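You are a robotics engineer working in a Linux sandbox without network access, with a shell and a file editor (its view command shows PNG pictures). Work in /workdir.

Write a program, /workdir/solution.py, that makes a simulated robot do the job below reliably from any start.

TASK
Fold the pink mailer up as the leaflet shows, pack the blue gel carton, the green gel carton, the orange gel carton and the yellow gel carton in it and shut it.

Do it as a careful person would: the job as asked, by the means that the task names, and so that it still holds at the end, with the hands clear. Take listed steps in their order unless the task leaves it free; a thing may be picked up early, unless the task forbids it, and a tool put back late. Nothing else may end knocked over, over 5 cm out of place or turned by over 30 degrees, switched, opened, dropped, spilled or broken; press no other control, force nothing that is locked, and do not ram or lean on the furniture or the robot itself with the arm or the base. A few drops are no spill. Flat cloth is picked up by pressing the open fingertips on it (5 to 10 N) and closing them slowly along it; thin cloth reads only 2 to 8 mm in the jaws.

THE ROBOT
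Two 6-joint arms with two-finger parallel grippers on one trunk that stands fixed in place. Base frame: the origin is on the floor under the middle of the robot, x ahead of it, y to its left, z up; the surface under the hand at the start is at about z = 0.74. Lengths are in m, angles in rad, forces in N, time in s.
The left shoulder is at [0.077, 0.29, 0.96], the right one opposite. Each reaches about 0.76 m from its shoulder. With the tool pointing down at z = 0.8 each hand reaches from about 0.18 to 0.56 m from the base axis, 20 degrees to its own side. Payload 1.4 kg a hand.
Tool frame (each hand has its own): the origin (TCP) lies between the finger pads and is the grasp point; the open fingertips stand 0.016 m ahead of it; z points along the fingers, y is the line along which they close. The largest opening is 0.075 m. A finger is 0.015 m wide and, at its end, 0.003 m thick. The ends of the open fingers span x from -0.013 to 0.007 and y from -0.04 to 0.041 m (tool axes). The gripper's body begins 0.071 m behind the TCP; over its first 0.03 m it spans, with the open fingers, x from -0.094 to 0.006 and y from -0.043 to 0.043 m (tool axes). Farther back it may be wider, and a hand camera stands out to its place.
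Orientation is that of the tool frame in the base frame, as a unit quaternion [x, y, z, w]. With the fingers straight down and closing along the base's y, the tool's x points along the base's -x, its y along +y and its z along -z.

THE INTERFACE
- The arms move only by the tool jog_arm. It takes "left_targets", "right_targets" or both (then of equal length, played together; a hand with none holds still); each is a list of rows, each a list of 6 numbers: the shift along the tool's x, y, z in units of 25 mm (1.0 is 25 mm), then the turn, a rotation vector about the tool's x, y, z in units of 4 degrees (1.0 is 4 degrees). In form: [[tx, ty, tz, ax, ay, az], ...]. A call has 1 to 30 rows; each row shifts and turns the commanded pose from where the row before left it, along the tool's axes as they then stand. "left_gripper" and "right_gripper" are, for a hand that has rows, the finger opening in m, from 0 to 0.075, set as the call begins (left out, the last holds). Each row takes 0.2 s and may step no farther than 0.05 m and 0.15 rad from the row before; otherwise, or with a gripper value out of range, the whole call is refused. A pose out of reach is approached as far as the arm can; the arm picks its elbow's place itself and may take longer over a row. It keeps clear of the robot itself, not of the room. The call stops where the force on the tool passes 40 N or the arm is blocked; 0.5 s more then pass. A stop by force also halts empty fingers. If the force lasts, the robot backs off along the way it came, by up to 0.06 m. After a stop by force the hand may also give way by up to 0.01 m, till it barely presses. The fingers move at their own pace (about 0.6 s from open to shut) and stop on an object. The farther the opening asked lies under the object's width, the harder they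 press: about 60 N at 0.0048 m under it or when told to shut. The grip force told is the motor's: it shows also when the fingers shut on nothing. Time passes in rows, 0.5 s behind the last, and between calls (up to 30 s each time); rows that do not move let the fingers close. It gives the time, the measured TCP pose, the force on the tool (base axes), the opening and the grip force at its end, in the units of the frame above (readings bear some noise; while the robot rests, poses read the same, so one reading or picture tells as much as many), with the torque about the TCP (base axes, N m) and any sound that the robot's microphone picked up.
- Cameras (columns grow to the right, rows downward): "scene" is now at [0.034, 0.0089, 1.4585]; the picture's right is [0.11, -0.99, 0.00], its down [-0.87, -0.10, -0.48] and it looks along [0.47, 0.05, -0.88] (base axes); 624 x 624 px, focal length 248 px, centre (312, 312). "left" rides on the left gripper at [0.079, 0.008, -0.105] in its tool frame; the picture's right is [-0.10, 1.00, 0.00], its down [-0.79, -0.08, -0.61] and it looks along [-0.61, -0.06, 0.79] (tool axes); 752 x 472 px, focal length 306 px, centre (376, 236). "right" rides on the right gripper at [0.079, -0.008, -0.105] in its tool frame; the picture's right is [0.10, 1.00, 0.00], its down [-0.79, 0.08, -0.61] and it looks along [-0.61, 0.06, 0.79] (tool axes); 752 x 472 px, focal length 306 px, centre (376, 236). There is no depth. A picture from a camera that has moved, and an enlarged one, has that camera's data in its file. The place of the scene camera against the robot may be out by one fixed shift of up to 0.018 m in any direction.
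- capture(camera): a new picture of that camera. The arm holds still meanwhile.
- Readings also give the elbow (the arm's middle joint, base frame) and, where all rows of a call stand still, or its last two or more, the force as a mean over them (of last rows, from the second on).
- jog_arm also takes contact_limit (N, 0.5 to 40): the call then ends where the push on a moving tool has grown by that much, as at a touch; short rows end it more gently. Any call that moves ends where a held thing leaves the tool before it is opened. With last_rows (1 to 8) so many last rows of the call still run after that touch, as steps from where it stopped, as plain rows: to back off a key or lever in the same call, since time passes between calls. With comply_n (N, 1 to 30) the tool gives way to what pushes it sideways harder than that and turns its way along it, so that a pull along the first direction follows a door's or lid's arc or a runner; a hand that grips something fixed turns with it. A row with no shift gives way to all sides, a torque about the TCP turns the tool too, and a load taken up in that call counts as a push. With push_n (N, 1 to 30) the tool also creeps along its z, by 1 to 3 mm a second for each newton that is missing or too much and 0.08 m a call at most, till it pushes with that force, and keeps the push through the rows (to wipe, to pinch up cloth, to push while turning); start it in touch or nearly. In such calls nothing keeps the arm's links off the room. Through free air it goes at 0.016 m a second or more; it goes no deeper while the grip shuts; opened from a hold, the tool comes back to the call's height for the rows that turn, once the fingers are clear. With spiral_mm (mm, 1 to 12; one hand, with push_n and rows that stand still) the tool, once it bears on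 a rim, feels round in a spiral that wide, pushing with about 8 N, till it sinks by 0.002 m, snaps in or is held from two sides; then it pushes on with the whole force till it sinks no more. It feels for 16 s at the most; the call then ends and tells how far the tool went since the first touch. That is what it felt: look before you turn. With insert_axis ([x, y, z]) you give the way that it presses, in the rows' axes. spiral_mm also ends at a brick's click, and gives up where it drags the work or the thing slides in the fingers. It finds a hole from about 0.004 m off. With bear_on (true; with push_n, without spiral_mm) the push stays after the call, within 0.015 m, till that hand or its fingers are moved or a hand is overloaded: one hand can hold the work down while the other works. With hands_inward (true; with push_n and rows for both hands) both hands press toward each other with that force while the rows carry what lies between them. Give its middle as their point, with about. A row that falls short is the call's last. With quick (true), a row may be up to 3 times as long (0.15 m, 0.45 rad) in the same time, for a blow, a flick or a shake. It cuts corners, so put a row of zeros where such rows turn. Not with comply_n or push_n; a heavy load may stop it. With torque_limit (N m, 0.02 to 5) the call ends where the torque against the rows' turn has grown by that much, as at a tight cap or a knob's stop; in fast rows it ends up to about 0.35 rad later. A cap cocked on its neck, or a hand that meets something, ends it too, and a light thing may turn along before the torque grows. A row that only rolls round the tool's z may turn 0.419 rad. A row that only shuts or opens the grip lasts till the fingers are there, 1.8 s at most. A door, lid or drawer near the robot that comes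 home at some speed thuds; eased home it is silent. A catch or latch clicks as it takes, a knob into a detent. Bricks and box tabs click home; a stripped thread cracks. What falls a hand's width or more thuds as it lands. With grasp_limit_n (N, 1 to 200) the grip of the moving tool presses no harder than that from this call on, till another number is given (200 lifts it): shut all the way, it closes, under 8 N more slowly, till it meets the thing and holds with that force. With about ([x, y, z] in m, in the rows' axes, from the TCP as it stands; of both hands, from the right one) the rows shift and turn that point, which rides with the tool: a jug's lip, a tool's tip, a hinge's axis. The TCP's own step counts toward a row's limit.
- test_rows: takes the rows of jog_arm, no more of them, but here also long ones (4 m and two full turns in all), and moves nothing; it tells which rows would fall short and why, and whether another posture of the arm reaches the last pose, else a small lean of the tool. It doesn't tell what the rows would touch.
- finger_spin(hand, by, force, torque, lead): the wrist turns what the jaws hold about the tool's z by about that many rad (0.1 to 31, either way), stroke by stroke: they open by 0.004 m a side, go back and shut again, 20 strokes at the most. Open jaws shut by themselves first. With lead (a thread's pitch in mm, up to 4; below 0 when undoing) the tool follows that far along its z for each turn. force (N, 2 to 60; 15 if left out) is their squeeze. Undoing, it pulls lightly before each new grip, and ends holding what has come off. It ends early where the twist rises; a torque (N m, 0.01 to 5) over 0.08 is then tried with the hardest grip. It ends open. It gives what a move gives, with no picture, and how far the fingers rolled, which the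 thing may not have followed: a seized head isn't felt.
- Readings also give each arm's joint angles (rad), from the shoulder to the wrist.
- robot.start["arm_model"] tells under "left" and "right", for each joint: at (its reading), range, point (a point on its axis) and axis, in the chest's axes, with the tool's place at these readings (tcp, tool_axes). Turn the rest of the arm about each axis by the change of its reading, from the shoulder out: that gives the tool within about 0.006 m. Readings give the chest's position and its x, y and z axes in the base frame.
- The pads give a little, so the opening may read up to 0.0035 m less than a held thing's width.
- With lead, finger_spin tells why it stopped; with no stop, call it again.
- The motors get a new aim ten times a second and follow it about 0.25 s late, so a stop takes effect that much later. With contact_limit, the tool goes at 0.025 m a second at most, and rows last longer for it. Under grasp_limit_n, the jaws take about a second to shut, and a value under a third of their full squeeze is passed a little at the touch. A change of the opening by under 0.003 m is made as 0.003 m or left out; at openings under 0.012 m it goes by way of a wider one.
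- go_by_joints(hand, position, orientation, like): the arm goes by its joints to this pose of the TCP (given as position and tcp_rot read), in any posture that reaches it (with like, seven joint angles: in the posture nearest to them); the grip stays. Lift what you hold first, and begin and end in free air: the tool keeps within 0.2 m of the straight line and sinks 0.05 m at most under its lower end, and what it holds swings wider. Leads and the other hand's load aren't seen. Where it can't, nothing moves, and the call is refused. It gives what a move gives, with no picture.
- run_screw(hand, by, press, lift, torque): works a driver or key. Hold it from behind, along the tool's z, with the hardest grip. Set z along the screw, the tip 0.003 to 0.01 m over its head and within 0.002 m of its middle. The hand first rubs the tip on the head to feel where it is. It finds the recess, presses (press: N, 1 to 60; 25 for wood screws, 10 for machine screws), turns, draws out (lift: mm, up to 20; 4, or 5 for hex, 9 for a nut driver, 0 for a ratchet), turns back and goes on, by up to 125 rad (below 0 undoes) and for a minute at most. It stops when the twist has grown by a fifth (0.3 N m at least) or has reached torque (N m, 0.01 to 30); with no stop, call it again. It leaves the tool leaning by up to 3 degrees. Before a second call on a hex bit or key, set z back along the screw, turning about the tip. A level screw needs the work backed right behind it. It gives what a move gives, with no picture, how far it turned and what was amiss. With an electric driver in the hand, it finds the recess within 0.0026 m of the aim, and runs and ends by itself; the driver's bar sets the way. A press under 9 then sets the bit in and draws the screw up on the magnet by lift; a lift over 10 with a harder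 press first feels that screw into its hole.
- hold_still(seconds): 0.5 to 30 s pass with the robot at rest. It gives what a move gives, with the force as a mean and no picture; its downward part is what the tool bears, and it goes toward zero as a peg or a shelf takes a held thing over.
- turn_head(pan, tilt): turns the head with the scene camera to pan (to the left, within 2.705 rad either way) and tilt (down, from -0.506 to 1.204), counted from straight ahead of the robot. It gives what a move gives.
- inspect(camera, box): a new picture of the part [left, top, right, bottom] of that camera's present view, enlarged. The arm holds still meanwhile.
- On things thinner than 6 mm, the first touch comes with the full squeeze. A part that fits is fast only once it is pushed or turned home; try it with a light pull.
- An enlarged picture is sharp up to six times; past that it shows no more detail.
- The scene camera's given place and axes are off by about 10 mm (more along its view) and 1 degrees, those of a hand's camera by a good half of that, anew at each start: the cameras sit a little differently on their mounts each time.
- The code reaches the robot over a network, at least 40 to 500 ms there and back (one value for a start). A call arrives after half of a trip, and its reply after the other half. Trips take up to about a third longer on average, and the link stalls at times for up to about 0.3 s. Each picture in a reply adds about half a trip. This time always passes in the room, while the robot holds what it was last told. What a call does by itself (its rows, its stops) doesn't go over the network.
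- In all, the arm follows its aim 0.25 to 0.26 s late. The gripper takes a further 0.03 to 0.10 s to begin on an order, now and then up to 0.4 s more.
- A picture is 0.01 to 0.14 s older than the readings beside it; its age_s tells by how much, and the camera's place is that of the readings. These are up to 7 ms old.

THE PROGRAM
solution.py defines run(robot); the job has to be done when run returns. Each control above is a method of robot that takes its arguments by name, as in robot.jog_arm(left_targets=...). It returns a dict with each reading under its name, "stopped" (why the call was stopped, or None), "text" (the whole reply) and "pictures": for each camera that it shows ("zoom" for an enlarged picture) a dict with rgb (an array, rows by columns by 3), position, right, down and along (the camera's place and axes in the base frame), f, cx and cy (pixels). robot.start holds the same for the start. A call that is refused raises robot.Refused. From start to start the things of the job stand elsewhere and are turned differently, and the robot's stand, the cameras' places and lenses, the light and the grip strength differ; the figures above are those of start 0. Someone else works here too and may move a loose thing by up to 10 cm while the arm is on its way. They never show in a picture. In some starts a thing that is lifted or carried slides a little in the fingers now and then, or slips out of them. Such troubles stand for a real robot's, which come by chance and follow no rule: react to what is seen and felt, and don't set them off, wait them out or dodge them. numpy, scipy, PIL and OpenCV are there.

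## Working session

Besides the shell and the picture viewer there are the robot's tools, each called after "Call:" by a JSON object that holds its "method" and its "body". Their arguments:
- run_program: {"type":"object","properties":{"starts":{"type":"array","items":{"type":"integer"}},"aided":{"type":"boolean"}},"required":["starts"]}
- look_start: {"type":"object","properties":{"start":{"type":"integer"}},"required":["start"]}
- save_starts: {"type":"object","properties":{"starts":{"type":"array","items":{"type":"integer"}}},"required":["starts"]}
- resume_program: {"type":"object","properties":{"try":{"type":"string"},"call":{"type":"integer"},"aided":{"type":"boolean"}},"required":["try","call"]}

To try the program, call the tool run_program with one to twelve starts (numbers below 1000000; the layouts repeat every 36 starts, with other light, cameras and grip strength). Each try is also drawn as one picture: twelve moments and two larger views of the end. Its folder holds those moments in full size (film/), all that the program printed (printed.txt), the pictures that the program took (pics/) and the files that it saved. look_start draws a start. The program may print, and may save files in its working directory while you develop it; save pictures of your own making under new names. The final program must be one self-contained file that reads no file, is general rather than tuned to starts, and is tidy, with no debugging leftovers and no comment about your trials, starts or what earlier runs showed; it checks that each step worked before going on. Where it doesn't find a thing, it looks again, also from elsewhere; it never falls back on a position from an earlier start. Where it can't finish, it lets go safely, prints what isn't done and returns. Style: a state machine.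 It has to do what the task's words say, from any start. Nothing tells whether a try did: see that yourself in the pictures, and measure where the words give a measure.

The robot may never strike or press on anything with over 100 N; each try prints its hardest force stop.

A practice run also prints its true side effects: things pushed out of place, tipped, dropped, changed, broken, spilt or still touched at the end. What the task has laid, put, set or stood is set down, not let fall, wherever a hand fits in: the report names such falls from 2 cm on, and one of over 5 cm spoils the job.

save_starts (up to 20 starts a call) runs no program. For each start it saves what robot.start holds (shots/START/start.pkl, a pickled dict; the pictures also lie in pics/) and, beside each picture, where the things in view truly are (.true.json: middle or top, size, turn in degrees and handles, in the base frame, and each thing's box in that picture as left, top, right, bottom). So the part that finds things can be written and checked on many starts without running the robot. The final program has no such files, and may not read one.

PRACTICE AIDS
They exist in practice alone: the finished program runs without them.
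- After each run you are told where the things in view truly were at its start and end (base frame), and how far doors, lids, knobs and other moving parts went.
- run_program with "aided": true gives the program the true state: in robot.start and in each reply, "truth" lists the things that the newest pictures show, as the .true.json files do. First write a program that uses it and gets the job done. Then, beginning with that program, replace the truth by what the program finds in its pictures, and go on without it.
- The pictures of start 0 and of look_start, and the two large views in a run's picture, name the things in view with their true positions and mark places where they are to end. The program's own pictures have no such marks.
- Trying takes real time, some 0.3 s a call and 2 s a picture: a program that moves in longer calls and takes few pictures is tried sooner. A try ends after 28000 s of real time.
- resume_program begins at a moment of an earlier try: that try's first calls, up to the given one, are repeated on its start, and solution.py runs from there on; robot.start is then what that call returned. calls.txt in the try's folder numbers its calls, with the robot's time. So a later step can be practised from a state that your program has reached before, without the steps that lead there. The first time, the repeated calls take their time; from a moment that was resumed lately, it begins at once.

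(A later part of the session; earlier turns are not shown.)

```bash
cd /workdir && cat src/40_motion.py src/60_hands.py exp/common.py exp/a.py
```

```text
# ---------------------------------------------------------------- moving the arms

NOMINAL_MOUNT = {1: ((79.0, 7.6, -105.2), (-28.45, -31.36, 91.84)), -1: ((79.0, -8.0, -104.2), (-30.55, -27.71, 81.17))}
FLEX_PER_NM = np.array([0, 0, 0, 0.6, 0.6, 0.6]) * DEG
MOST_BIAS = np.array([0.06, 0.06, 0.06, 0.12, 0.12, 0.08])
STICTION = np.array([0.26, 0.70, 0.44, 0.41, 0.44, 0.40]) * DEG


class Arm:
    """One arm. Postures are true joint angles: the readings corrected by what its camera has shown."""

    def __init__(self, name, side):
        self.name, self.side = name, side
        self.offsets = np.zeros(6)
        place, rotation = NOMINAL_MOUNT[side]
        self.mount = np.array(place), turn(np.array(rotation) * DEG)
        self.reading = self.command = self.aim = None
        self.gap = self.opening = 75.0
        self.lean, self.bias = np.zeros(6), np.zeros(6)
        self.adrift = True

    def read(self, reply):
        angles = reply[self.name + '_joint angles']
        self.reading = np.array([-self.side * angles[0], angles[1], angles[3], angles[4],
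                                 self.side * (angles[5] - np.pi / 2), -self.side * angles[6]])
        self.gap = 1000 * reply[self.name + '_finger_gap']

    def true(self, reading):
        return reading + self.offsets - FLEX_PER_NM * gravity_load(reading)

    def as_read(self, q):
        return q - self.offsets + FLEX_PER_NM * gravity_load(q)

    @property
    def q(self):
        return self.true(self.reading)

    @property
    def pose(self):
        return tool_pose(self.q, self.side)

    def point(self, spot=TIP):
        tcp, axes = self.pose
        return tcp + axes @ spot

    def posture(self, point, axes, spot=TIP):
        """The posture that brings a spot of the tool to a point."""
        return joints_for(point - apply(axes, spot), axes, self.side)

    def balls(self):
        return arm_balls(self.q, self.side, self.gap)

    def commands(self, path, force=None, spot=TIP):
        """Commands that take the soft, sticking joints along a path while a spot of the tool pushes with a force."""
        leans = []
        for step in np.diff(np.vstack([self.aim, path]), axis=0):
            self.lean = np.clip(self.lean + step / (0.08 * DEG), -1, 1)
            leans.append(self.lean)
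        self.aim = path[-1]
        commands = self.as_read(path) + STICTION * np.array(leans) + self.bias
        if force is not None:
            rates = spot_rates(path, self.side, np.reshape(spot, (-1, 1, 3)))
            commands = commands + apply(rates, np.asarray(force, float)) / STIFFNESS
        return commands

    def correct(self):
        """Push harder toward where the arm is meant to be, up to a limit."""
        error = self.aim - self.q
        self.bias = np.clip(self.bias + error - np.clip(error, -0.1 * DEG, 0.1 * DEG), -MOST_BIAS, MOST_BIAS)

    def rows_to(self, commands):
        """Rows of jog_arm that lead from the present command through the given ones."""
        places, axes = tool_pose(np.vstack([self.command, commands]), self.side)
        back = np.swapaxes(axes[:-1], 1, 2)
        return np.c_[apply(back, np.diff(places, axis=0)) / 25, turn_vector(back @ axes[1:]) / (4 * DEG)].tolist()


class Body:
    """Both arms and the link to the robot."""

    def __init__(self, robot):
        self.robot = robot
        self.arms = self.left, self.right = Arm('left', 1), Arm('right', -1)
        self.log = []
        self.take(robot.start)
        for arm in self.arms:
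            arm.command, arm.aim = arm.reading, arm.q

    def other(self, arm):
        return self.arms[arm is self.left]

    def take(self, reply):
        self.reply = reply
        for arm in self.arms:
            arm.read(reply)
            self.log.append((arm.name, arm.command, arm.reading, reply['t'], reply.get('stopped')))

    def anchor(self, arm, reading):
        """Give the arm an absolute command, so that the rows start from a known pose."""
        tcp, axes = tool_pose(reading, arm.side)
        arm.command, arm.adrift = reading, False
        self.take(self.robot.go_by_joints(hand=arm.name, position=(tcp / 1000).tolist(),
                                          orientation=Rotation.from_matrix(axes).as_quat().tolist()))
        arm.aim = arm.true(reading)

    def move(self, arm, path, force=None, spot=TIP, **options):
        self.send({arm: arm.commands(np.atleast_2d(path), force, spot)}, **options)

    def wait(self, seconds):
        self.take(self.robot.hold_still(seconds=seconds))

    def settle(self, arm, tolerance=0.7):
        """Nudge a free arm until its readings are where it is meant to be."""
        for _ in range(4):
            error = arm.aim - arm.q
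            if np.linalg.norm(error * JOINT_REACH) < 1.5 * tolerance:
                break
            wrong = abs(error * JOINT_REACH) > tolerance / 2
            lean = np.where(wrong, np.sign(error), arm.lean)
            step = wrong * error + 0.85 * STICTION * (lean - arm.lean)
            arm.lean = lean
            self.send({arm: np.array([arm.command + step] * 2)})

    def send(self, commands, **options):
        """Play joint commands (one a row) for one or both arms."""
        count = max(map(len, commands.values()))
        commands = {arm: rows[np.minimum(np.arange(count), len(rows) - 1)] for arm, rows in commands.items()}
        sizes = np.max([np.linalg.norm(np.reshape(arm.rows_to(rows), (-1, 2, 3)), axis=2).max(1)
                        for arm, rows in commands.items()], axis=0)
        clock = np.r_[0, np.cumsum(np.floor(sizes / 1.8) + 1)]
        ticks = np.arange(1, clock[-1] + 1)
        commands = {arm: np.stack([np.interp(ticks, clock, column) for column in np.vstack([arm.command, rows]).T], 1)
                    for arm, rows in commands.items()}
        for first in range(0, len(ticks), 30):
            call = dict(options)
            for arm, rows in commands.items():
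                part = rows[first:first + 30]
                call[arm.name + '_targets'] = arm.rows_to(part)
                call[arm.name + '_gripper'] = arm.opening / 1000
                arm.command = part[-1]
            self.take(self.robot.jog_arm(**call))
            if self.reply['stopped'] or 'short by' in self.reply['text']:
                for arm in commands:
                    arm.command, arm.aim, arm.adrift = arm.reading, arm.q, True
                raise Trouble(f"the arm was stopped: {self.reply['stopped'] or self.reply['text']}")


def timed(path, scene, side, gap):
    """Postures along a path, one for each row; the rows are the shorter, the nearer the arm is to something."""
    fine = np.vstack([path[0]] + [joint_line(a, b, 5.0) for a, b in zip(path, path[1:])])
    step = np.clip(0.5 * minimum_filter1d(scene.room(fine[1:], side, gap, 80.0), 15), 9.0, 40.0)
    places, axes = tool_pose(fine, side)
    turns = np.linalg.norm(turn_vector(np.swapaxes(axes[:-1], 1, 2) @ axes[1:]), axis=1)
    cost = np.maximum(np.linalg.norm(np.diff(places, axis=0), axis=1) / step, turns / np.minimum(0.11, step / 150))
    clock = np.r_[0, np.cumsum(cost + 1e-9)]
    ticks = np.linspace(0, clock[-1], int(clock[-1]) + 2)[1:]
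    return np.stack([np.interp(ticks, clock, column) for column in fine.T], 1)


def straight(corners, side, step, turn_step=3 * DEG):
    """Postures, one for each row, that take the fingertips along straight lines through some postures.

    Also gives for each how many corners lie behind it.
    """
    tcp, axes = tool_pose(np.asarray(corners), side)
    tips, turns = tcp + axes @ TIP, turn_vector(np.swapaxes(axes[:-1], 1, 2) @ axes[1:])
    rows = np.maximum(np.linalg.norm(np.diff(tips, axis=0), axis=1) / step, np.linalg.norm(turns, axis=1) / turn_step)
    clock = np.r_[0, np.cumsum(rows + 1e-6)]
    progress = np.interp(np.linspace(0, clock[-1], int(clock[-1]) + 2)[1:], clock, np.arange(len(tips)))
    k = np.minimum(progress.astype(int), len(turns) - 1)
    share = (progress - k)[:, None]
    axes = axes[k] @ turn(turns[k] * share)
    path = joints_for(tips[k] + share * (tips[k + 1] - tips[k]) - axes @ TIP, axes, side)
    return np.where(np.isnan(path), np.asarray(corners)[k + 1], path), progress


def between(values, progress):
    values = np.asarray(values, float)
    return np.stack([np.interp(progress, np.arange(len(values)), column) for column in values.T], -1)
# ---------------------------------------------------------------- carrying out the tracks

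PARKED = np.array([1.2, 0.1, 1.7, 1.3, 0.0, 0.0])


class Hands:
    """Takes the arms along their plans."""

    def __init__(self, body):
        self.body, self.mailer, self.blocks = body, None, []

    def arm(self, plan):
        return self.body.arms[plan.side < 0]

    def go(self, arm, q, load=None, room=32.0):
        scene = Scene(self.mailer, self.blocks, self.body.other(arm).balls(), load)
        self.body.move(arm, timed(find_path(scene, arm.side, arm.opening, arm.aim, q, room), scene, arm.side, arm.opening))

    def park(self, arm):
        parked = PARKED * (arm.side, 1, 1, 1, 1, 1)
        if abs(arm.aim - parked).max() > 0.05:
            self.go(arm, parked)

    def slide(self, arm, corners, step=8.0, **options):
        """Take the fingertips along straight lines from where they are through some postures."""
        self.body.move(arm, straight([arm.aim, *corners], arm.side, step)[0], **options)

    def stay(self, arm, rows, force=None, spot=TIP, **options):
        self.body.move(arm, [arm.aim] * rows, force, spot, **options)

    def draw_back(self, arm, distance):
        tcp, axes = tool_pose(arm.aim, arm.side)
        q = joints_for(tcp - distance * axes[:, 2], axes, arm.side)
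        self.slide(arm, [q if joint_room(q) > 0 else joints_for(tcp + distance * UP, axes, arm.side)])

    def reach(self, plan):
        """Bring an arm to the second station of its plan."""
        arm = self.arm(plan)
        arm.opening = plan.track.stations[0].gap
        self.go(arm, plan.q[0])
        self.slide(arm, plan.q[1:2], grasp_limit_n=200)
        self.body.settle(arm)
        return arm

    def pry(self, plan):
        """Lift a flat panel by its edge far enough to leave it standing off the table."""
        arm, body, facts = self.reach(plan), self.body, plan.track.facts
        panel, width, inner = PANELS[facts['name']], facts['width'], facts['inner'][plan.ways[0]]
        tcp, axes = tool_pose(plan.q[2], arm.side)
        rolls = np.arange(0, facts['top'] + BOARD / width, 1.5 * DEG)
        path = arm.posture(tcp + axes @ (TIP + inner),
                           turn(np.multiply.outer(rolls, self.mailer.way(panel.parent, panel.axis))) @ axes, TIP + inner)
        presses = np.outer(pry_press(facts['squeeze'], rolls), -UP)
        press = presses[0]
        body.move(arm, [plan.q[2]] * 3, press / 4, TIP - 0.3 * inner)
        arm.opening = width - 1
        self.stay(arm, 2, press / 4, TIP - 0.3 * inner)
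        self.stay(arm, 4, np.outer([0.4, 0.7, 1, 1], press), TIP + 0.2 * inner)
        arm.opening = width - 16
        self.stay(arm, 4, press, TIP + 0.2 * inner, grasp_limit_n=facts['squeeze'])
        self.stay(arm, 3, press, TIP + np.outer([0.5, 0.8, 1], inner))
        self.note('shut', arm)  #DBG
        for part in np.array_split(np.arange(len(path)), 3):
            if arm.gap > arm.opening + 0.8:
                body.move(arm, path[part], presses[part], TIP + inner)
                press = presses[part[-1]]
                self.note('roll', arm)  #DBG
        if arm.gap > arm.opening + 0.8:
            body.wait(6)
        self.stay(arm, 5, np.outer([0.8, 0.6, 0.4, 0.2, 0.1], press), TIP + inner)
        arm.opening = min(arm.gap + 6, 75.0)
        self.stay(arm, 2)
        self.draw_back(arm, 35.0)
        self.note('off', arm)  #DBG

    def pushes(self, plan, first, last, step=4.0):
        """Postures, forces and their spots for the rows from one station of a plan to another."""
        stations, ways = plan.track.stations[first:last + 1], plan.ways[first:last + 1]
        path, progress = straight(plan.q[np.r_[first:last + 1, last]], plan.side, step, step * 0.6 * DEG)
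        forces = [np.zeros(3) if station.force is None else self.mailer.axes @ station.force for station in stations]
        return path, between(forces, progress), between([s.spot[way] for s, way in zip(stations, ways)], progress)

    def follow(self, plan, first, last, **options):
        self.body.move(self.arm(plan), *self.pushes(plan, first, last), **options)
        self.note('at %d' % last, self.arm(plan))  #DBG

    def steer(self, plan, first, last, rows=5):
        """Follow stations in short moves, and after each make up for what the card has pushed the arm aside."""
        arm, (path, forces, spots) = self.arm(plan), self.pushes(plan, first, last)
        for part in np.array_split(np.arange(len(path)), 1 + len(path) // (rows + 1)):
            self.body.move(arm, path[part], forces[part], spots[part])
            arm.correct()
        self.note('at %d' % last, arm)  #DBG

    def relax(self, arm):
        for share in (0.5, 0.0):
            arm.bias = share * arm.bias
            self.stay(arm, 1)

    def pinch(self, arm, q):
        """Shut the fingers on a panel while going to a posture."""
        arm.opening = 0.0
        self.body.move(arm, np.r_[np.linspace(arm.aim, q, 4)[1:], [q] * 2])
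        self.note('pinch', arm)  #DBG
        if not 0.3 * BOARD < arm.gap < 3 * BOARD:
            raise Trouble('the fingers missed the card')

    def overfold(self, plan):
        """Pinch a wall and fold it far over, wait till its crease has given, bring it back and let go."""
        arm, top = self.reach(plan), len(plan.q) - 6
        self.pinch(arm, plan.q[2])
        for k in range(2, top, 2):
            self.follow(plan, k, min(k + 2, top))
        self.body.wait(9)
        self.note('held', arm, True)  #DBG
        self.follow(plan, top, top + 4)
        arm.opening = plan.track.stations[-1].gap
        self.stay(arm, 2)
        self.slide(arm, plan.q[-1:])
        self.note('off', arm)  #DBG

    def hold(self, plan):
        """Press the base down with the shut fingers."""
        arm = self.reach(plan)
        self.stay(arm, 6, np.outer([0.15, 0.3, 0.5, 0.75, 1, 1], plan.track.stations[1].force))
        self.note('hold', arm)  #DBG

    def unhold(self, plan):
        arm = self.arm(plan)
        self.stay(arm, 5, np.outer([0.75, 0.5, 0.3, 0.15, 0], plan.track.stations[1].force))
        self.slide(arm, plan.q[2:])

    def stroke(self, plan, holder):
        """Push a panel far over with the fingertips and wait till its crease has given."""
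        self.hold(holder)
        arm, top = self.reach(plan), len(plan.q) - 5
        for k in range(1, top, 3):
            self.steer(plan, k, min(k + 3, top))
        for _ in range(3):
            self.body.wait(2)
            arm.correct()
            self.stay(arm, 1, *[part[-1] for part in self.pushes(plan, top, top)[1:]])
        self.note('held', arm, True)  #DBG
        self.steer(plan, top, top + 3)
        self.relax(arm)
        self.slide(arm, plan.q[-1:])
        self.unhold(holder)

    def roll(self, plan, holder):
        """Roll a side flap over the ears and squeeze the double wall till its tabs have clicked."""
        self.hold(holder)
        arm, stations = self.reach(plan), plan.track.stations
        last = len(stations) - 3
        for k in range(1, last):
            arm.opening = stations[k + 1].gap
            self.steer(plan, k, k + 1)
            if np.linalg.norm(arm.pose[0] - tool_pose(arm.aim, arm.side)[0]) > 18:
                raise Trouble('the side wall is stuck')
        self.note('rolled', arm, True)  #DBG
        arm.opening = 0.0
        self.stay(arm, 3)
        self.note('squeezed', arm, True)  #DBG
        self.relax(arm)
        self.body.wait(3)
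        arm.opening = stations[-1].gap
        self.stay(arm, 2)
        self.note('open', arm, True)  #DBG
        self.slide(arm, plan.q[-1:])
        self.unhold(holder)

    def drag(self, plan, end):
        """Take the mailer by its front wall and slide it over the table."""
        arm = self.reach(plan)
        self.pinch(arm, plan.q[2])
        self.slide(arm, plan.q[3:-2], 6.0)
        self.body.settle(arm)
        self.mailer, arm.opening = end, plan.track.stations[-1].gap
        self.stay(arm, 2)
        self.note('dragged', arm)  #DBG
        self.slide(arm, plan.q[-1:])
import pickle
np.set_printoptions(suppress=True,precision=1,linewidth=200)
CAL7={'left':([0.75,-0.16,0.75,-0.67,-1.69,0.77],[-1.8,8.24,6.56],[0.07,0.05,-0.29]),'right':([0.62,0.39,-1.41,1.72,-2.81,1.28],[0.89,-0.66,3.35],[0.26,0.22,0.41])}
TRUE_NAMES={'front':'front wall','back':'back wall','tuck':'tuck flap'}
def true_name(n):
    n=TRUE_NAMES.get(n,n).replace('outer','outer wall').replace('inner','inner wall').replace(' top',' wall top').replace(' wing',' lid wing')
    return 'pink mailer '+n
KNOWN={}
def true_mailer(truth):
    for t in truth: KNOWN[t['name']]=t
    m=KNOWN['pink mailer']; ang={}
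    for n in PANELS:
        t=KNOWN.get(true_name(n))
        if t and 'now' in t: ang[n]=t['now']*DEG
    for w,kids in(('front',['left front ear','right front ear']),('back',['left back ear','right back ear'])):
        v=[np.arcsin(min(1,abs(t['axis'][2]))) if abs(t['axis'][2])<.7 else np.arccos(np.hypot(*t['axis'][:2])) for t in truth if t['name'] in map(true_name,kids) and 'axis' in t]
        if v and true_name(w) not in [t['name'] for t in truth] and ang.get(w,0)<88*DEG: ang[w]=np.mean(v); KNOWN[true_name(w)]={'now':ang[w]/DEG}; truth.append({'name':true_name(w),'now':ang[w]/DEG})
    yaw=m['yaw']*DEG
    ts=[t for t in truth if 'pivot' in t and t['name'] in map(true_name,('front','back','left outer','right outer'))]
    c=np.array(m['centre'][:2])*1000
    if len(ts)>=3:
        nom={true_name('front'):(0,-66.5),true_name('back'):(0,66.5),true_name('left outer'):(-108.3,0),true_name('right outer'):(108.3,0)}
        A=np.array([nom[t['name']] for t in ts]+[(0,0)]); B=np.array([t['pivot'][:2] for t in ts]+[m['centre'][:2]])*1000
        a,b=A-A.mean(0),B-B.mean(0); y2=np.arctan2((a[:,0]*b[:,1]-a[:,1]*b[:,0]).sum(),(a*b).sum())
        if abs(np.angle(np.exp(1j*(y2-yaw))))<DEG: yaw=y2; c=B.mean(0)-about(2,yaw)[:2,:2]@A.mean(0)
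    return Mailer.lying(*c,yaw,ang)
class Lab(Hands):
    def __init__(s,robot,cal=CAL7):
        s.robot=robot; b=Body(robot); Hands.__init__(s,b); s.mock='Mock' in str(robot)
        for arm in b.arms:
            arm.offsets=np.array(cal[arm.name][0])*DEG; arm.aim=arm.q
        truth=robot.capture(camera='scene')['truth']
        s.mailer=true_mailer(robot.start.get('truth',[])+truth)
        s.blocks=[Block(np.array(t['centre'])*1000,(100,60,45),t['yaw']*DEG) for t in truth if 'gel carton' in t['name']]
        for arm in b.arms: b.anchor(arm,arm.reading)
    def angles(s,m,tr=None):
        seen=None if tr is None else {t['name'] for t in tr}; old=getattr(s,'shown',{})
        ks=[k for k,v in m.angles.items() if (abs(v)>1.5*DEG if tr is None else true_name(k) in seen and abs(v-old.get(k,0))>0.6*DEG)]
        s.shown={**old,**{k:m.angles[k] for k in ks}}
        return ' '.join('%s=%.0f'%(k.replace('left ','L').replace('right ','R').replace(' ear','E'),m.angles[k]/DEG) for k in ks)
    def note(s,tag,arm,pic=False):
        r=s.body.reply; tr=s.robot.capture(camera='scene')['truth'] if pic else r.get('truth',[]); m=true_mailer(tr)
        t,R=tool_pose(arm.aim,arm.side); A=about(2,s.mailer.heading); c=np.array(KNOWN['pink mailer']['centre'])*1000
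        f=lambda v:' '.join('%.0f'%x for x in v@A)
        print(f' {tag:8s}{arm.name[0]} t{r["t"]:.0f} gap {arm.gap:.1f} lag',f(arm.point()-t-R@TIP),'rot',f(turn_vector(arm.pose[1]@R.T)/DEG),'F',f(np.linalg.lstsq(spot_rates(arm.q,arm.side,TIP)/(STICTION*STIFFNESS)[:,None],(arm.command-arm.reading)/STICTION,rcond=None)[0]),'|',s.angles(m,tr),'| moved',f(c-s.mailer.place),'%.0f'%((m.heading-s.mailer.heading)/DEG),*[l for l in r['text'].splitlines() if 'sound' in l.lower() or 'click' in l.lower()])
    def clear(s,expect={}):
        for arm in s.body.arms: s.park(arm)
        tr=s.robot.capture(camera='scene')['truth']; s.mailer=true_mailer(tr); seen={t['name'] for t in tr}
        guess={k:v for k,v in expect.items() if true_name(k) not in seen}
        for k,v in guess.items(): KNOWN[true_name(k)]={'now':v}
        s.mailer=s.mailer.folded({k:v*DEG for k,v in guess.items()}); s.mailer=s.mailer.folded({k:0.0 for k,v in s.mailer.angles.items() if abs(v)<3*DEG})
        if s.mock: s.expect={**getattr(s,'expect',{}),**{k:v*DEG for k,v in expect.items()}}; s.mailer=s.mailer.folded(s.expect)
        print('seen',s.mailer.place[:2],'lid %.1f'%(s.mailer.heading/DEG+90),s.angles(s.mailer),*(['guessed',list(guess)] if guess else []),'t',s.body.reply['t'])
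    def drag_to(s,x,y,lid):
        a=np.array([*s.mailer.place[:2],s.mailer.heading]); b=np.array([x,y,(lid-90)*DEG])
        ms=[Mailer.lying(*p,s.mailer.angles) for p in np.linspace(a,b,6)]
        ps=[drag_track(s.mailer.angles,6).solve(ms[:1]*2+ms+ms[-1:]*2,sd,s.blocks) for sd in(1,-1)]
        s.drag(min([p for p in ps if p],key=lambda p:p.cost),ms[-1])
    def pick(s,options):
        out=[]
        for t,h in options:
            for side in(1,-1):
                p=solve_pair(t,h,s.mailer,side,s.blocks) if h else (t.solve(s.mailer,side,s.blocks),)
                if p and p[0]: out.append(p)
        if not out: raise Trouble('no plan')
        best=min(out,key=lambda p:sum(x.cost for x in p))
        for p in best:
            k=min(2,len(p.q)-2); t,R=tool_pose(p.q[k],p.side); print('plan',SIDES[-p.side],'cost %.2f'%p.cost,'tip',(t+R@TIP-s.mailer.place)@s.mailer.axes,'z',R[:,2]@s.mailer.axes*10,'x',R[:,0]@s.mailer.axes*10,*(['bend',(p.track.facts['bend'][p.ways]/DEG).round().astype(int)] if 'bend' in p.track.facts else []))
        return best
def run(robot):
    lab=Lab(robot)
    try: lab.clear(); steps(lab)
    except Trouble as e: print('TROUBLE',e)
    finally: pickle.dump(lab.body.log,open('log.pkl','wb'))
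def shapes_of(t):
    n=len(t.stations); return [t.stations[i].mailer for i in [0,n//3,n//2,n-5,n-1]]
def grid(us,vs): return [(u,v) for u in us for v in vs]
def steps(lab):
    A=lambda:lab.mailer.angles
    lab.clear({'front':81,'back':74,'right inner':19,'left inner':19})
    for wall,v in(('back',1),('front',-1)):
      for sd,nm in SIDES.items():
        n=f'{nm} {wall} ear'
        t=ear_track(A(),n,128*DEG)
        h=hold_track(shapes_of(t),grid([-70,-35,0,35,70],[-30,0,30]))
        lab.stroke(*lab.pick([(t,h)])); lab.clear({n:75})
    for sd,nm in SIDES.items():
        n=nm+' inner'
        opts=[]
        for e in(1,0.8):
            t=roll_track(A(),sd,e); opts.append((t,hold_track(shapes_of(t),grid([-sd*80,-sd*50,-sd*20],[-30,0,30]))))
        lab.roll(*lab.pick(opts)); lab.clear({n:90,nm+' top':90,nm+' outer':90})
```

Call:
{"method": "resume_program", "body": {"try": "032_start7", "call": 177, "aided": true}}

```text
start 7: the program ran to its end; ended at 876 s after 202 calls; force stops 0; side effects: box is still touched; box right side is still touched; box right roll is still touched; picture: runs/033_start7/film.png
truly, at the start (base frame, m): pink mailer middle [0.402, -0.069, 0.741], turned -71.0 degrees; blue gel carton middle [0.419, -0.454, 0.766], turned -90.0 degrees; pink mailer inside top [0.406, -0.068, 0.743], turned -71.0 degrees; green gel carton middle [0.489, -0.457, 0.766], turned -95.0 degrees; orange gel carton middle [0.559, -0.461, 0.766], turned -92.0 degrees; yellow gel carton middle [0.629, -0.465, 0.766], turned -96.0 degrees; pink mailer front wall middle [0.309, -0.1, 0.741], turned to 0.0 degrees (shut 90.0, open 0.0); pink mailer left front ear middle [0.267, 0.028, 0.741], turned to -0.0 degrees (shut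 90.0, open 0.0); pink mailer left outer wall middle [0.357, 0.064, 0.741], turned to 0.0 degrees (shut 90.0, open 0.0); pink mailer left wall top middle [0.346, 0.097, 0.741], turned to 0.0 degrees (shut 90.0, open 0.0); pink mailer left inner wall middle [0.335, 0.129, 0.741], turned to 0.0 degrees (shut 90.0, open 0.0); pink mailer right front ear middle [0.353, -0.227, 0.741], turned to -0.0 degrees (shut 90.0, open 0.0); pink mailer back wall middle [0.495, -0.038, 0.741], turned to -0.0 degrees (shut 90.0, open 0.0); pink mailer left back ear middle [0.451, 0.09, 0.741], turned to 0.0 degrees (shut 90.0, open 0.0); pink mailer right outer wall middle [0.446, -0.202, 0.741], turned to 0.0 degrees (shut 90.0, open 0.0); pink mailer right wall top middle [0.458, -0.235, 0.741], turned to 0.0 degrees (shut 90.0, open 0.0)
truly, at the end (base frame, m): pink mailer middle [0.38, 0.0, 0.741], turned -90.0 degrees; blue gel carton middle [0.419, -0.454, 0.766], turned -90.0 degrees; pink mailer inside top [0.384, 0.0, 0.743], turned -90.0 degrees; green gel carton middle [0.489, -0.457, 0.766], turned -95.0 degrees; pink mailer right inner wall middle [0.38, -0.091, 0.839], turned to 19.9 degrees (shut 90.0, open 0.0); pink mailer left front ear middle [0.335, 0.113, 0.777], turned to 74.6 degrees (shut 90.0, open 0.0); pink mailer right wall top middle [0.38, -0.104, 0.808], turned to 0.6 degrees (shut 90.0, open 0.0); pink mailer right front ear middle [0.335, -0.095, 0.777], turned to 108.7 degrees (shut 90.0, open 0.0); pink mailer left outer wall middle [0.38, 0.14, 0.742], turned to 0.0 degrees (shut 90.0, open 0.0); pink mailer right outer wall middle [0.38, -0.106, 0.773], turned to 93.9 degrees (shut 90.0, open 0.0); pink mailer left back ear middle [0.428, 0.112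, 0.779], turned to 75.7 degrees (shut 90.0, open 0.0); pink mailer left wall top middle [0.38, 0.175, 0.742], turned to 0.3 degrees (shut 90.0, open 0.0); pink mailer right back ear middle [0.428, -0.098, 0.779], turned to 102.5 degrees (shut 90.0, open 0.0); pink mailer front wall middle [0.307, 0.0, 0.772], turned to 77.1 degrees (shut 90.0, open 0.0); pink mailer left inner wall middle [0.38, 0.208, 0.752], turned to 18.6 degrees (shut 90.0, open 0.0); pink mailer back wall middle [0.456, 0.0, 0.772], turned to 72.5 degrees (shut 90.0, open 0.0)
truly, parts that move: pink mailer front wall turns from 90 (shut) to 0 (open) degrees: 0 at the start, 0 to 88.1 on the way, 77.1 at the end; pink mailer left front ear turns from 90 (shut) to 0 (open) degrees: -0 at the start, -1.1 to 126.8 on the way, 74.6 at the end; pink mailer left outer wall turns from 90 (shut) to 0 (open) degrees: 0 at the start, -0.1 to 0.2 on the way, 0 at the end; pink mailer left wall top turns from 90 (shut) to 0 (open) degrees: 0 at the start, -0.1 to 5.4 on the way, 0.3 at the end; pink mailer left inner wall turns from 90 (shut) to 0 (open) degrees: 0 at the start, 0 to 38.9 on the way, 18.6 at the end; pink mailer right front ear turns from 90 (shut) to 0 (open) degrees: -0 at the start, -1.1 to 129.6 on the way, 108.7 at the end; pink mailer back wall turns from 90 (shut) to 0 (open) degrees: -0 at the start, -0 to 75.9 on the way, 72.5 at the end; pink mailer left back ear turns from 90 (shut) to 0 (open) degrees: 0 at the start, 0 to 127.8 on the way, 75.7 at the end
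7 gap 0.0 lag 1 1 -1 rot -0 -0 -0 F 3 -1 3 | RfrontE=77 | moved 0 0 -0 0
seen [380.   0.] lid 0.0 front=79 back=73 RfrontE=75 RbackE=76 Rinner=20 LbackE=76 Linner=19 guessed ['right front ear'] t 720.0
plan left cost 0.00 tip [-157.   -79.7   32.1] z [ 5.4  2.2 -8.1] x [ 8.2 -3.6  4.5]
plan right cost 0.00 tip [ 70.  -30.    3.5] z [-3.1 -2.7 -9.1] x [ 9.5 -0.4 -3.1]
 hold    r t740 gap 0.0 lag 1 0 -0 rot 0 -0 0 F 0 -0 -20 | RfrontE=77 | moved 0 0 -0 -0
 at 4    l t757 gap 0.0 lag -0 0 -1 rot -0 -0 0 F 2 1 -2 | front=86 LfrontE=23 | moved 0 0 -0 0
 at 7    l t761 gap 0.0 lag 1 -1 1 rot -0 -0 -0 F 2 1 -1 | LfrontE=61 | moved 0 0 -0 0
 at 10   l t765 gap 0.0 lag -0 -1 -0 rot -0 -0 -0 F 4 1 -4 | front=82 LfrontE=100 | moved 0 0 -0 0
 at 12   l t768 gap 0.0 lag 0 -2 -1 rot -0 -0 -0 F 3 1 -4 | front=79 LfrontE=126 | moved 0 0 -0 0
 held    l t781 gap 0.0 lag 0 -2 -2 rot -0 0 -0 F 0 -0 -0 |  | moved 0 0 -0 0
 at 15   l t787 gap 0.0 lag -2 1 1 rot 0 0 0 F -1 -1 1 | LfrontE=75 | moved 0 0 -0 0
seen [380.   0.] lid 0.0 front=79 back=73 RfrontE=77 RbackE=76 Rinner=20 LfrontE=75 LbackE=76 Linner=19 guessed ['left front ear'] t 808.7
plan right cost 0.00 tip [227.6 -30.    2.9] z [-7.9  0.  -6.2] x [ -0. -10.  -0.]
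plan left cost 0.00 tip [-80.  -30.    3.5] z [ 3.1 -2.7 -9.1] x [-9.5 -0.4 -3.1]
 hold    l t831 gap 0.0 lag -1 -0 -3 rot 1 0 -0 F 0 -0 -15 |  | moved 0 0 -0 0
 at 2    r t846 gap 0.0 lag 0 -0 -0 rot 0 -0 -0 F -0 0 0 |  | moved 0 0 -0 0
 at 3    r t851 gap 0.0 lag -2 -2 -0 rot -1 0 -0 F 0 -0 2 | Router=11 Rtop=5 Rinner=26 | moved 0 0 -0 0
 at 4    r t854 gap 0.0 lag 1 0 -1 rot 0 0 0 F -2 -0 1 | Router=21 Rtop=8 Rinner=32 | moved 0 0 -0 0
 at 5    r t859 gap 0.0 lag -1 0 1 rot 0 0 0 F -1 0 -0 | Router=41 Rtop=9 Rinner=35 | moved 0 0 -0 0
 at 6    r t863 gap 0.0 lag -0 -3 -2 rot -1 -0 0 F -1 0 -1 | front=77 RfrontE=81 RbackE=79 Router=61 | moved 0 0 -0 0
 at 7    r t866 gap 0.0 lag -1 0 0 rot 0 -0 0 F 0 1 0 | RfrontE=87 RbackE=86 Router=81 Rtop=8 Rinner=32 | moved 0 0 -0 0
 at 8    r t870 gap 52.4 lag 0 -0 2 rot -0 0 -0 F -3 0 -4 | RfrontE=88 RbackE=87 Router=83 Rtop=2 Rinner=21 | moved 0 0 -0 0
 at 9    r t872 gap 58.5 lag -1 0 5 rot -1 0 -0 F -2 0 -5 | RbackE=88 Router=85 Rtop=1 Rinner=20 | moved 0 0 -0 0
 at 10   r t874 gap 61.2 lag -5 -1 16 rot -1 2 -0 F -3 1 -12 | RfrontE=91 RbackE=91 Router=90 | moved 0 0 -0 0
 at 11   r t875 gap 55.5 lag -8 -0 23 rot -1 3 -0 F -4 2 -22 | RfrontE=109 RbackE=102 Router=94 | moved 0 0 -0 0
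TROUBLE the side wall is stuck
```

```bash
cd /workdir && cat runs/033_start7/printed.txt | head -60; ls runs/033_start7 runs/033_start7/film runs/033_start7/pics | head -60
```

```text
seen [380.   0.] lid 0.0  t 447.7
seen [380.   0.] lid 0.0 front=81 back=74 Rinner=19 Linner=19 guessed ['front', 'back', 'right inner', 'left inner'] t 447.7
plan right cost 0.02 tip [157.   84.7  30.2] z [-7.2 -1.7 -6.7] x [-5.1 -5.2  6.8]
plan left cost 0.00 tip [-70.  -30.    3.5] z [ 3.1 -2.7 -9.1] x [-9.5 -0.4 -3.1]
 hold    l t468 gap 0.0 lag 1 1 -4 rot 1 0 -1 F 0 -1 -19 | RfrontE=-1 LfrontE=-1 LbackE=1 | moved 0 0 -0 0
 at 4    r t485 gap 0.0 lag -1 -1 -1 rot -0 -0 -0 F -1 -1 0 | RbackE=27 Rwing=1 | moved 0 0 -0 0
 at 7    r t489 gap 0.0 lag 0 1 1 rot 0 0 0 F -2 0 0 | RbackE=65 | moved 0 0 -0 0
 at 10   r t494 gap 0.0 lag -1 1 3 rot 0 0 -0 F -1 0 -1 | RbackE=104 | moved 0 0 -0 0
 at 12   r t498 gap 0.0 lag 1 2 -1 rot -0 -0 -0 F -1 1 -0 | RbackE=128 | moved 0 0 -0 0
 held    r t511 gap 0.0 lag 0 1 0 rot 0 -0 -0 F -0 -0 1 |  | moved 0 0 -0 0
 at 15   r t517 gap 0.0 lag 1 3 2 rot 1 -0 -1 F 2 -1 2 | RbackE=79 | moved 0 0 -0 0
seen [380.   0.] lid 0.0 front=81 back=74 RbackE=75 Rinner=20 Linner=19 guessed ['right back ear'] t 539.3
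plan left cost 0.02 tip [-157.    84.4   30.3] z [ 7.2 -1.7 -6.7] x [ 5.1 -5.2  6.8]
plan right cost 0.00 tip [ 70.  -30.    3.5] z [-3.1 -2.7 -9.1] x [ 9.5 -0.4 -3.1]
 hold    r t560 gap 0.0 lag 1 -1 -1 rot 0 -0 0 F -1 -1 -20 | back=74 RbackE=76 | moved 0 0 -0 -0
 at 4    l t577 gap 0.0 lag 1 -2 -1 rot -1 0 -0 F 1 -0 -0 | LbackE=26 | moved 0 0 -0 0
 at 7    l t581 gap 0.0 lag 1 1 0 rot 0 -0 0 F 1 -0 0 | LbackE=61 | moved 0 0 -0 0
 at 10   l t586 gap 0.0 lag 1 2 2 rot 0 -0 -0 F 2 1 -1 | LbackE=102 | moved 0 0 -0 0
 at 12   l t590 gap 0.0 lag -0 1 1 rot 0 0 0 F 1 1 -1 | LbackE=128 | moved 0 0 -0 0
 held    l t603 gap 0.0 lag 1 -0 0 rot 0 0 -0 F 0 0 0 | back=73 | moved 0 0 -0 0
 at 15   l t609 gap 0.0 lag -0 1 -1 rot 0 0 0 F -2 -1 2 | LbackE=76 | moved 0 0 -0 0
seen [380.   0.] lid 0.0 front=81 back=73 RbackE=76 Rinner=20 LbackE=75 Linner=19 guessed ['left back ear'] t 631.1
plan right cost 0.00 tip [157.  -78.4  32.6] z [-5.4  2.2 -8.1] x [-8.2 -3.6  4.5]
plan left cost 0.00 tip [-70.  -30.    3.5] z [ 3.1 -2.7 -9.1] x [-9.5 -0.4 -3.1]
 hold    l t652 gap 0.0 lag -1 2 -3 rot 1 0 -0 F -0 0 -16 | LbackE=76 | moved 0 0 -0 0
 at 4    r t668 gap 0.0 lag -1 -1 1 rot -0 0 -0 F -1 1 -2 | front=84 RfrontE=20 | moved 0 0 -0 0
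 at 7    r t672 gap 0.0 lag -2 -1 0 rot -0 -0 0 F -1 1 -0 | front=88 RfrontE=62 | moved 0 0 -0 0
 at 10   r t675 gap 0.0 lag -1 0 1 rot -0 0 0 F -1 0 -1 | front=81 RfrontE=104 | moved 0 0 -0 0
 at 12   r t678 gap 0.0 lag 1 -4 -2 rot -1 -0 0 F -3 1 -3 | front=79 RfrontE=129 | moved 0 0 -0 0
 held    r t691 gap 0.0 lag 0 -2 -2 rot -0 -0 -0 F -0 -0 0 |  | moved 0 0 -0 0
 at 15   r t697 gap 0.0 lag 1 1 -1 rot -0 -0 -0 F 3 -1 3 | RfrontE=77 | moved 0 0 -0 0
seen [380.   0.] lid 0.0 front=79 back=73 RfrontE=75 RbackE=76 Rinner=20 LbackE=76 Linner=19 guessed ['right front ear'] t 720.0
plan left cost 0.00 tip [-157.   -79.7   32.1] z [ 5.4  2.2 -8.1] x [ 8.2 -3.6  4.5]
plan right cost 0.00 tip [ 70.  -30.    3.5] z [-3.1 -2.7 -9.1] x [ 9.5 -0.4 -3.1]
 hold    r t740 gap 0.0 lag 1 0 -0 rot 0 -0 0 F 0 -0 -20 | RfrontE=77 | moved 0 0 -0 -0
 at 4    l t757 gap 0.0 lag -0 0 -1 rot -0 -0 0 F 2 1 -2 | front=86 LfrontE=23 | moved 0 0 -0 0
 at 7    l t761 gap 0.0 lag 1 -1 1 rot -0 -0 -0 F 2 1 -1 | LfrontE=61 | moved 0 0 -0 0
 at 10   l t765 gap 0.0 lag -0 -1 -0 rot -0 -0 -0 F 4 1 -4 | front=82 LfrontE=100 | moved 0 0 -0 0
 at 12   l t768 gap 0.0 lag 0 -2 -1 rot -0 -0 -0 F 3 1 -4 | front=79 LfrontE=126 | moved 0 0 -0 0
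 held    l t781 gap 0.0 lag 0 -2 -2 rot -0 0 -0 F 0 -0 -0 |  | moved 0 0 -0 0
 at 15   l t787 gap 0.0 lag -2 1 1 rot 0 0 0 F -1 -1 1 | LfrontE=75 | moved 0 0 -0 0
seen [380.   0.] lid 0.0 front=79 back=73 RfrontE=77 RbackE=76 Rinner=20 LfrontE=75 LbackE=76 Linner=19 guessed ['left front ear'] t 808.7
plan right cost 0.00 tip [227.6 -30.    2.9] z [-7.9  0.  -6.2] x [ -0. -10.  -0.]
plan left cost 0.00 tip [-80.  -30.    3.5] z [ 3.1 -2.7 -9.1] x [-9.5 -0.4 -3.1]
 hold    l t831 gap 0.0 lag -1 -0 -3 rot 1 0 -0 F 0 -0 -15 |  | moved 0 0 -0 0
 at 2    r t846 gap 0.0 lag 0 -0 -0 rot 0 -0 -0 F -0 0 0 |  | moved 0 0 -0 0
 at 3    r t851 gap 0.0 lag -2 -2 -0 rot -1 0 -0 F 0 -0 2 | Router=11 Rtop=5 Rinner=26 | moved 0 0 -0 0
 at 4    r t854 gap 0.0 lag 1 0 -1 rot 0 0 0 F -2 -0 1 | Router=21 Rtop=8 Rinner=32 | moved 0 0 -0 0
 at 5    r t859 gap 0.0 lag -1 0 1 rot 0 0 0 F -1 0 -0 | Router=41 Rtop=9 Rinner=35 | moved 0 0 -0 0
 at 6    r t863 gap 0.0 lag -0 -3 -2 rot -1 -0 0 F -1 0 -1 | front=77 RfrontE=81 RbackE=79 Router=61 | moved 0 0 -0 0
 at 7    r t866 gap 0.0 lag -1 0 0 rot 0 -0 0 F 0 1 0 | RfrontE=87 RbackE=86 Router=81 Rtop=8 Rinner=32 | moved 0 0 -0 0
 at 8    r t870 gap 52.4 lag 0 -0 2 rot -0 0 -0 F -3 0 -4 | RfrontE=88 RbackE=87 Router=83 Rtop=2 Rinner=21 | moved 0 0 -0 0
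 at 9    r t872 gap 58.5 lag -1 0 5 rot -1 0 -0 F -2 0 -5 | RbackE=88 Router=85 Rtop=1 Rinner=20 | moved 0 0 -0 0
 at 10   r t874 gap 61.2 lag -5 -1 16 rot -1 2 -0 F -3 1 -12 | RfrontE=91 RbackE=91 Router=90 | moved 0 0 -0 0
 at 11   r t875 gap 55.5 lag -8 -0 23 rot -1 3 -0 F -4 2 -22 | RfrontE=109 RbackE=102 Router=94 | moved 0 0 -0 0
TROUBLE the side wall is stuck
runs/033_start7:
calls.txt
film
film.png
log.pkl
pics
printed.txt
solution.py

runs/033_start7/film:
00_388s.png
01_434s.png
02_445s.png
03_449s.png
04_501s.png
05_539s.png
06_599s.png
07_632s.png
08_692s.png
09_759s.png
10_809s.png
11_876s.png

runs/033_start7/pics:
223_scene.json
223_scene.png
224_scene.json
224_scene.png
227_scene.json
227_scene.png
228_scene.json
228_scene.png
260_scene.json
260_scene.png
273_scene.json
273_scene.png
305_scene.json
305_scene.png
317_scene.json
317_scene.png
347_scene.json
347_scene.png
359_scene.json
359_scene.png
389_scene.json
389_scene.png
401_scene.json
401_scene.png
```

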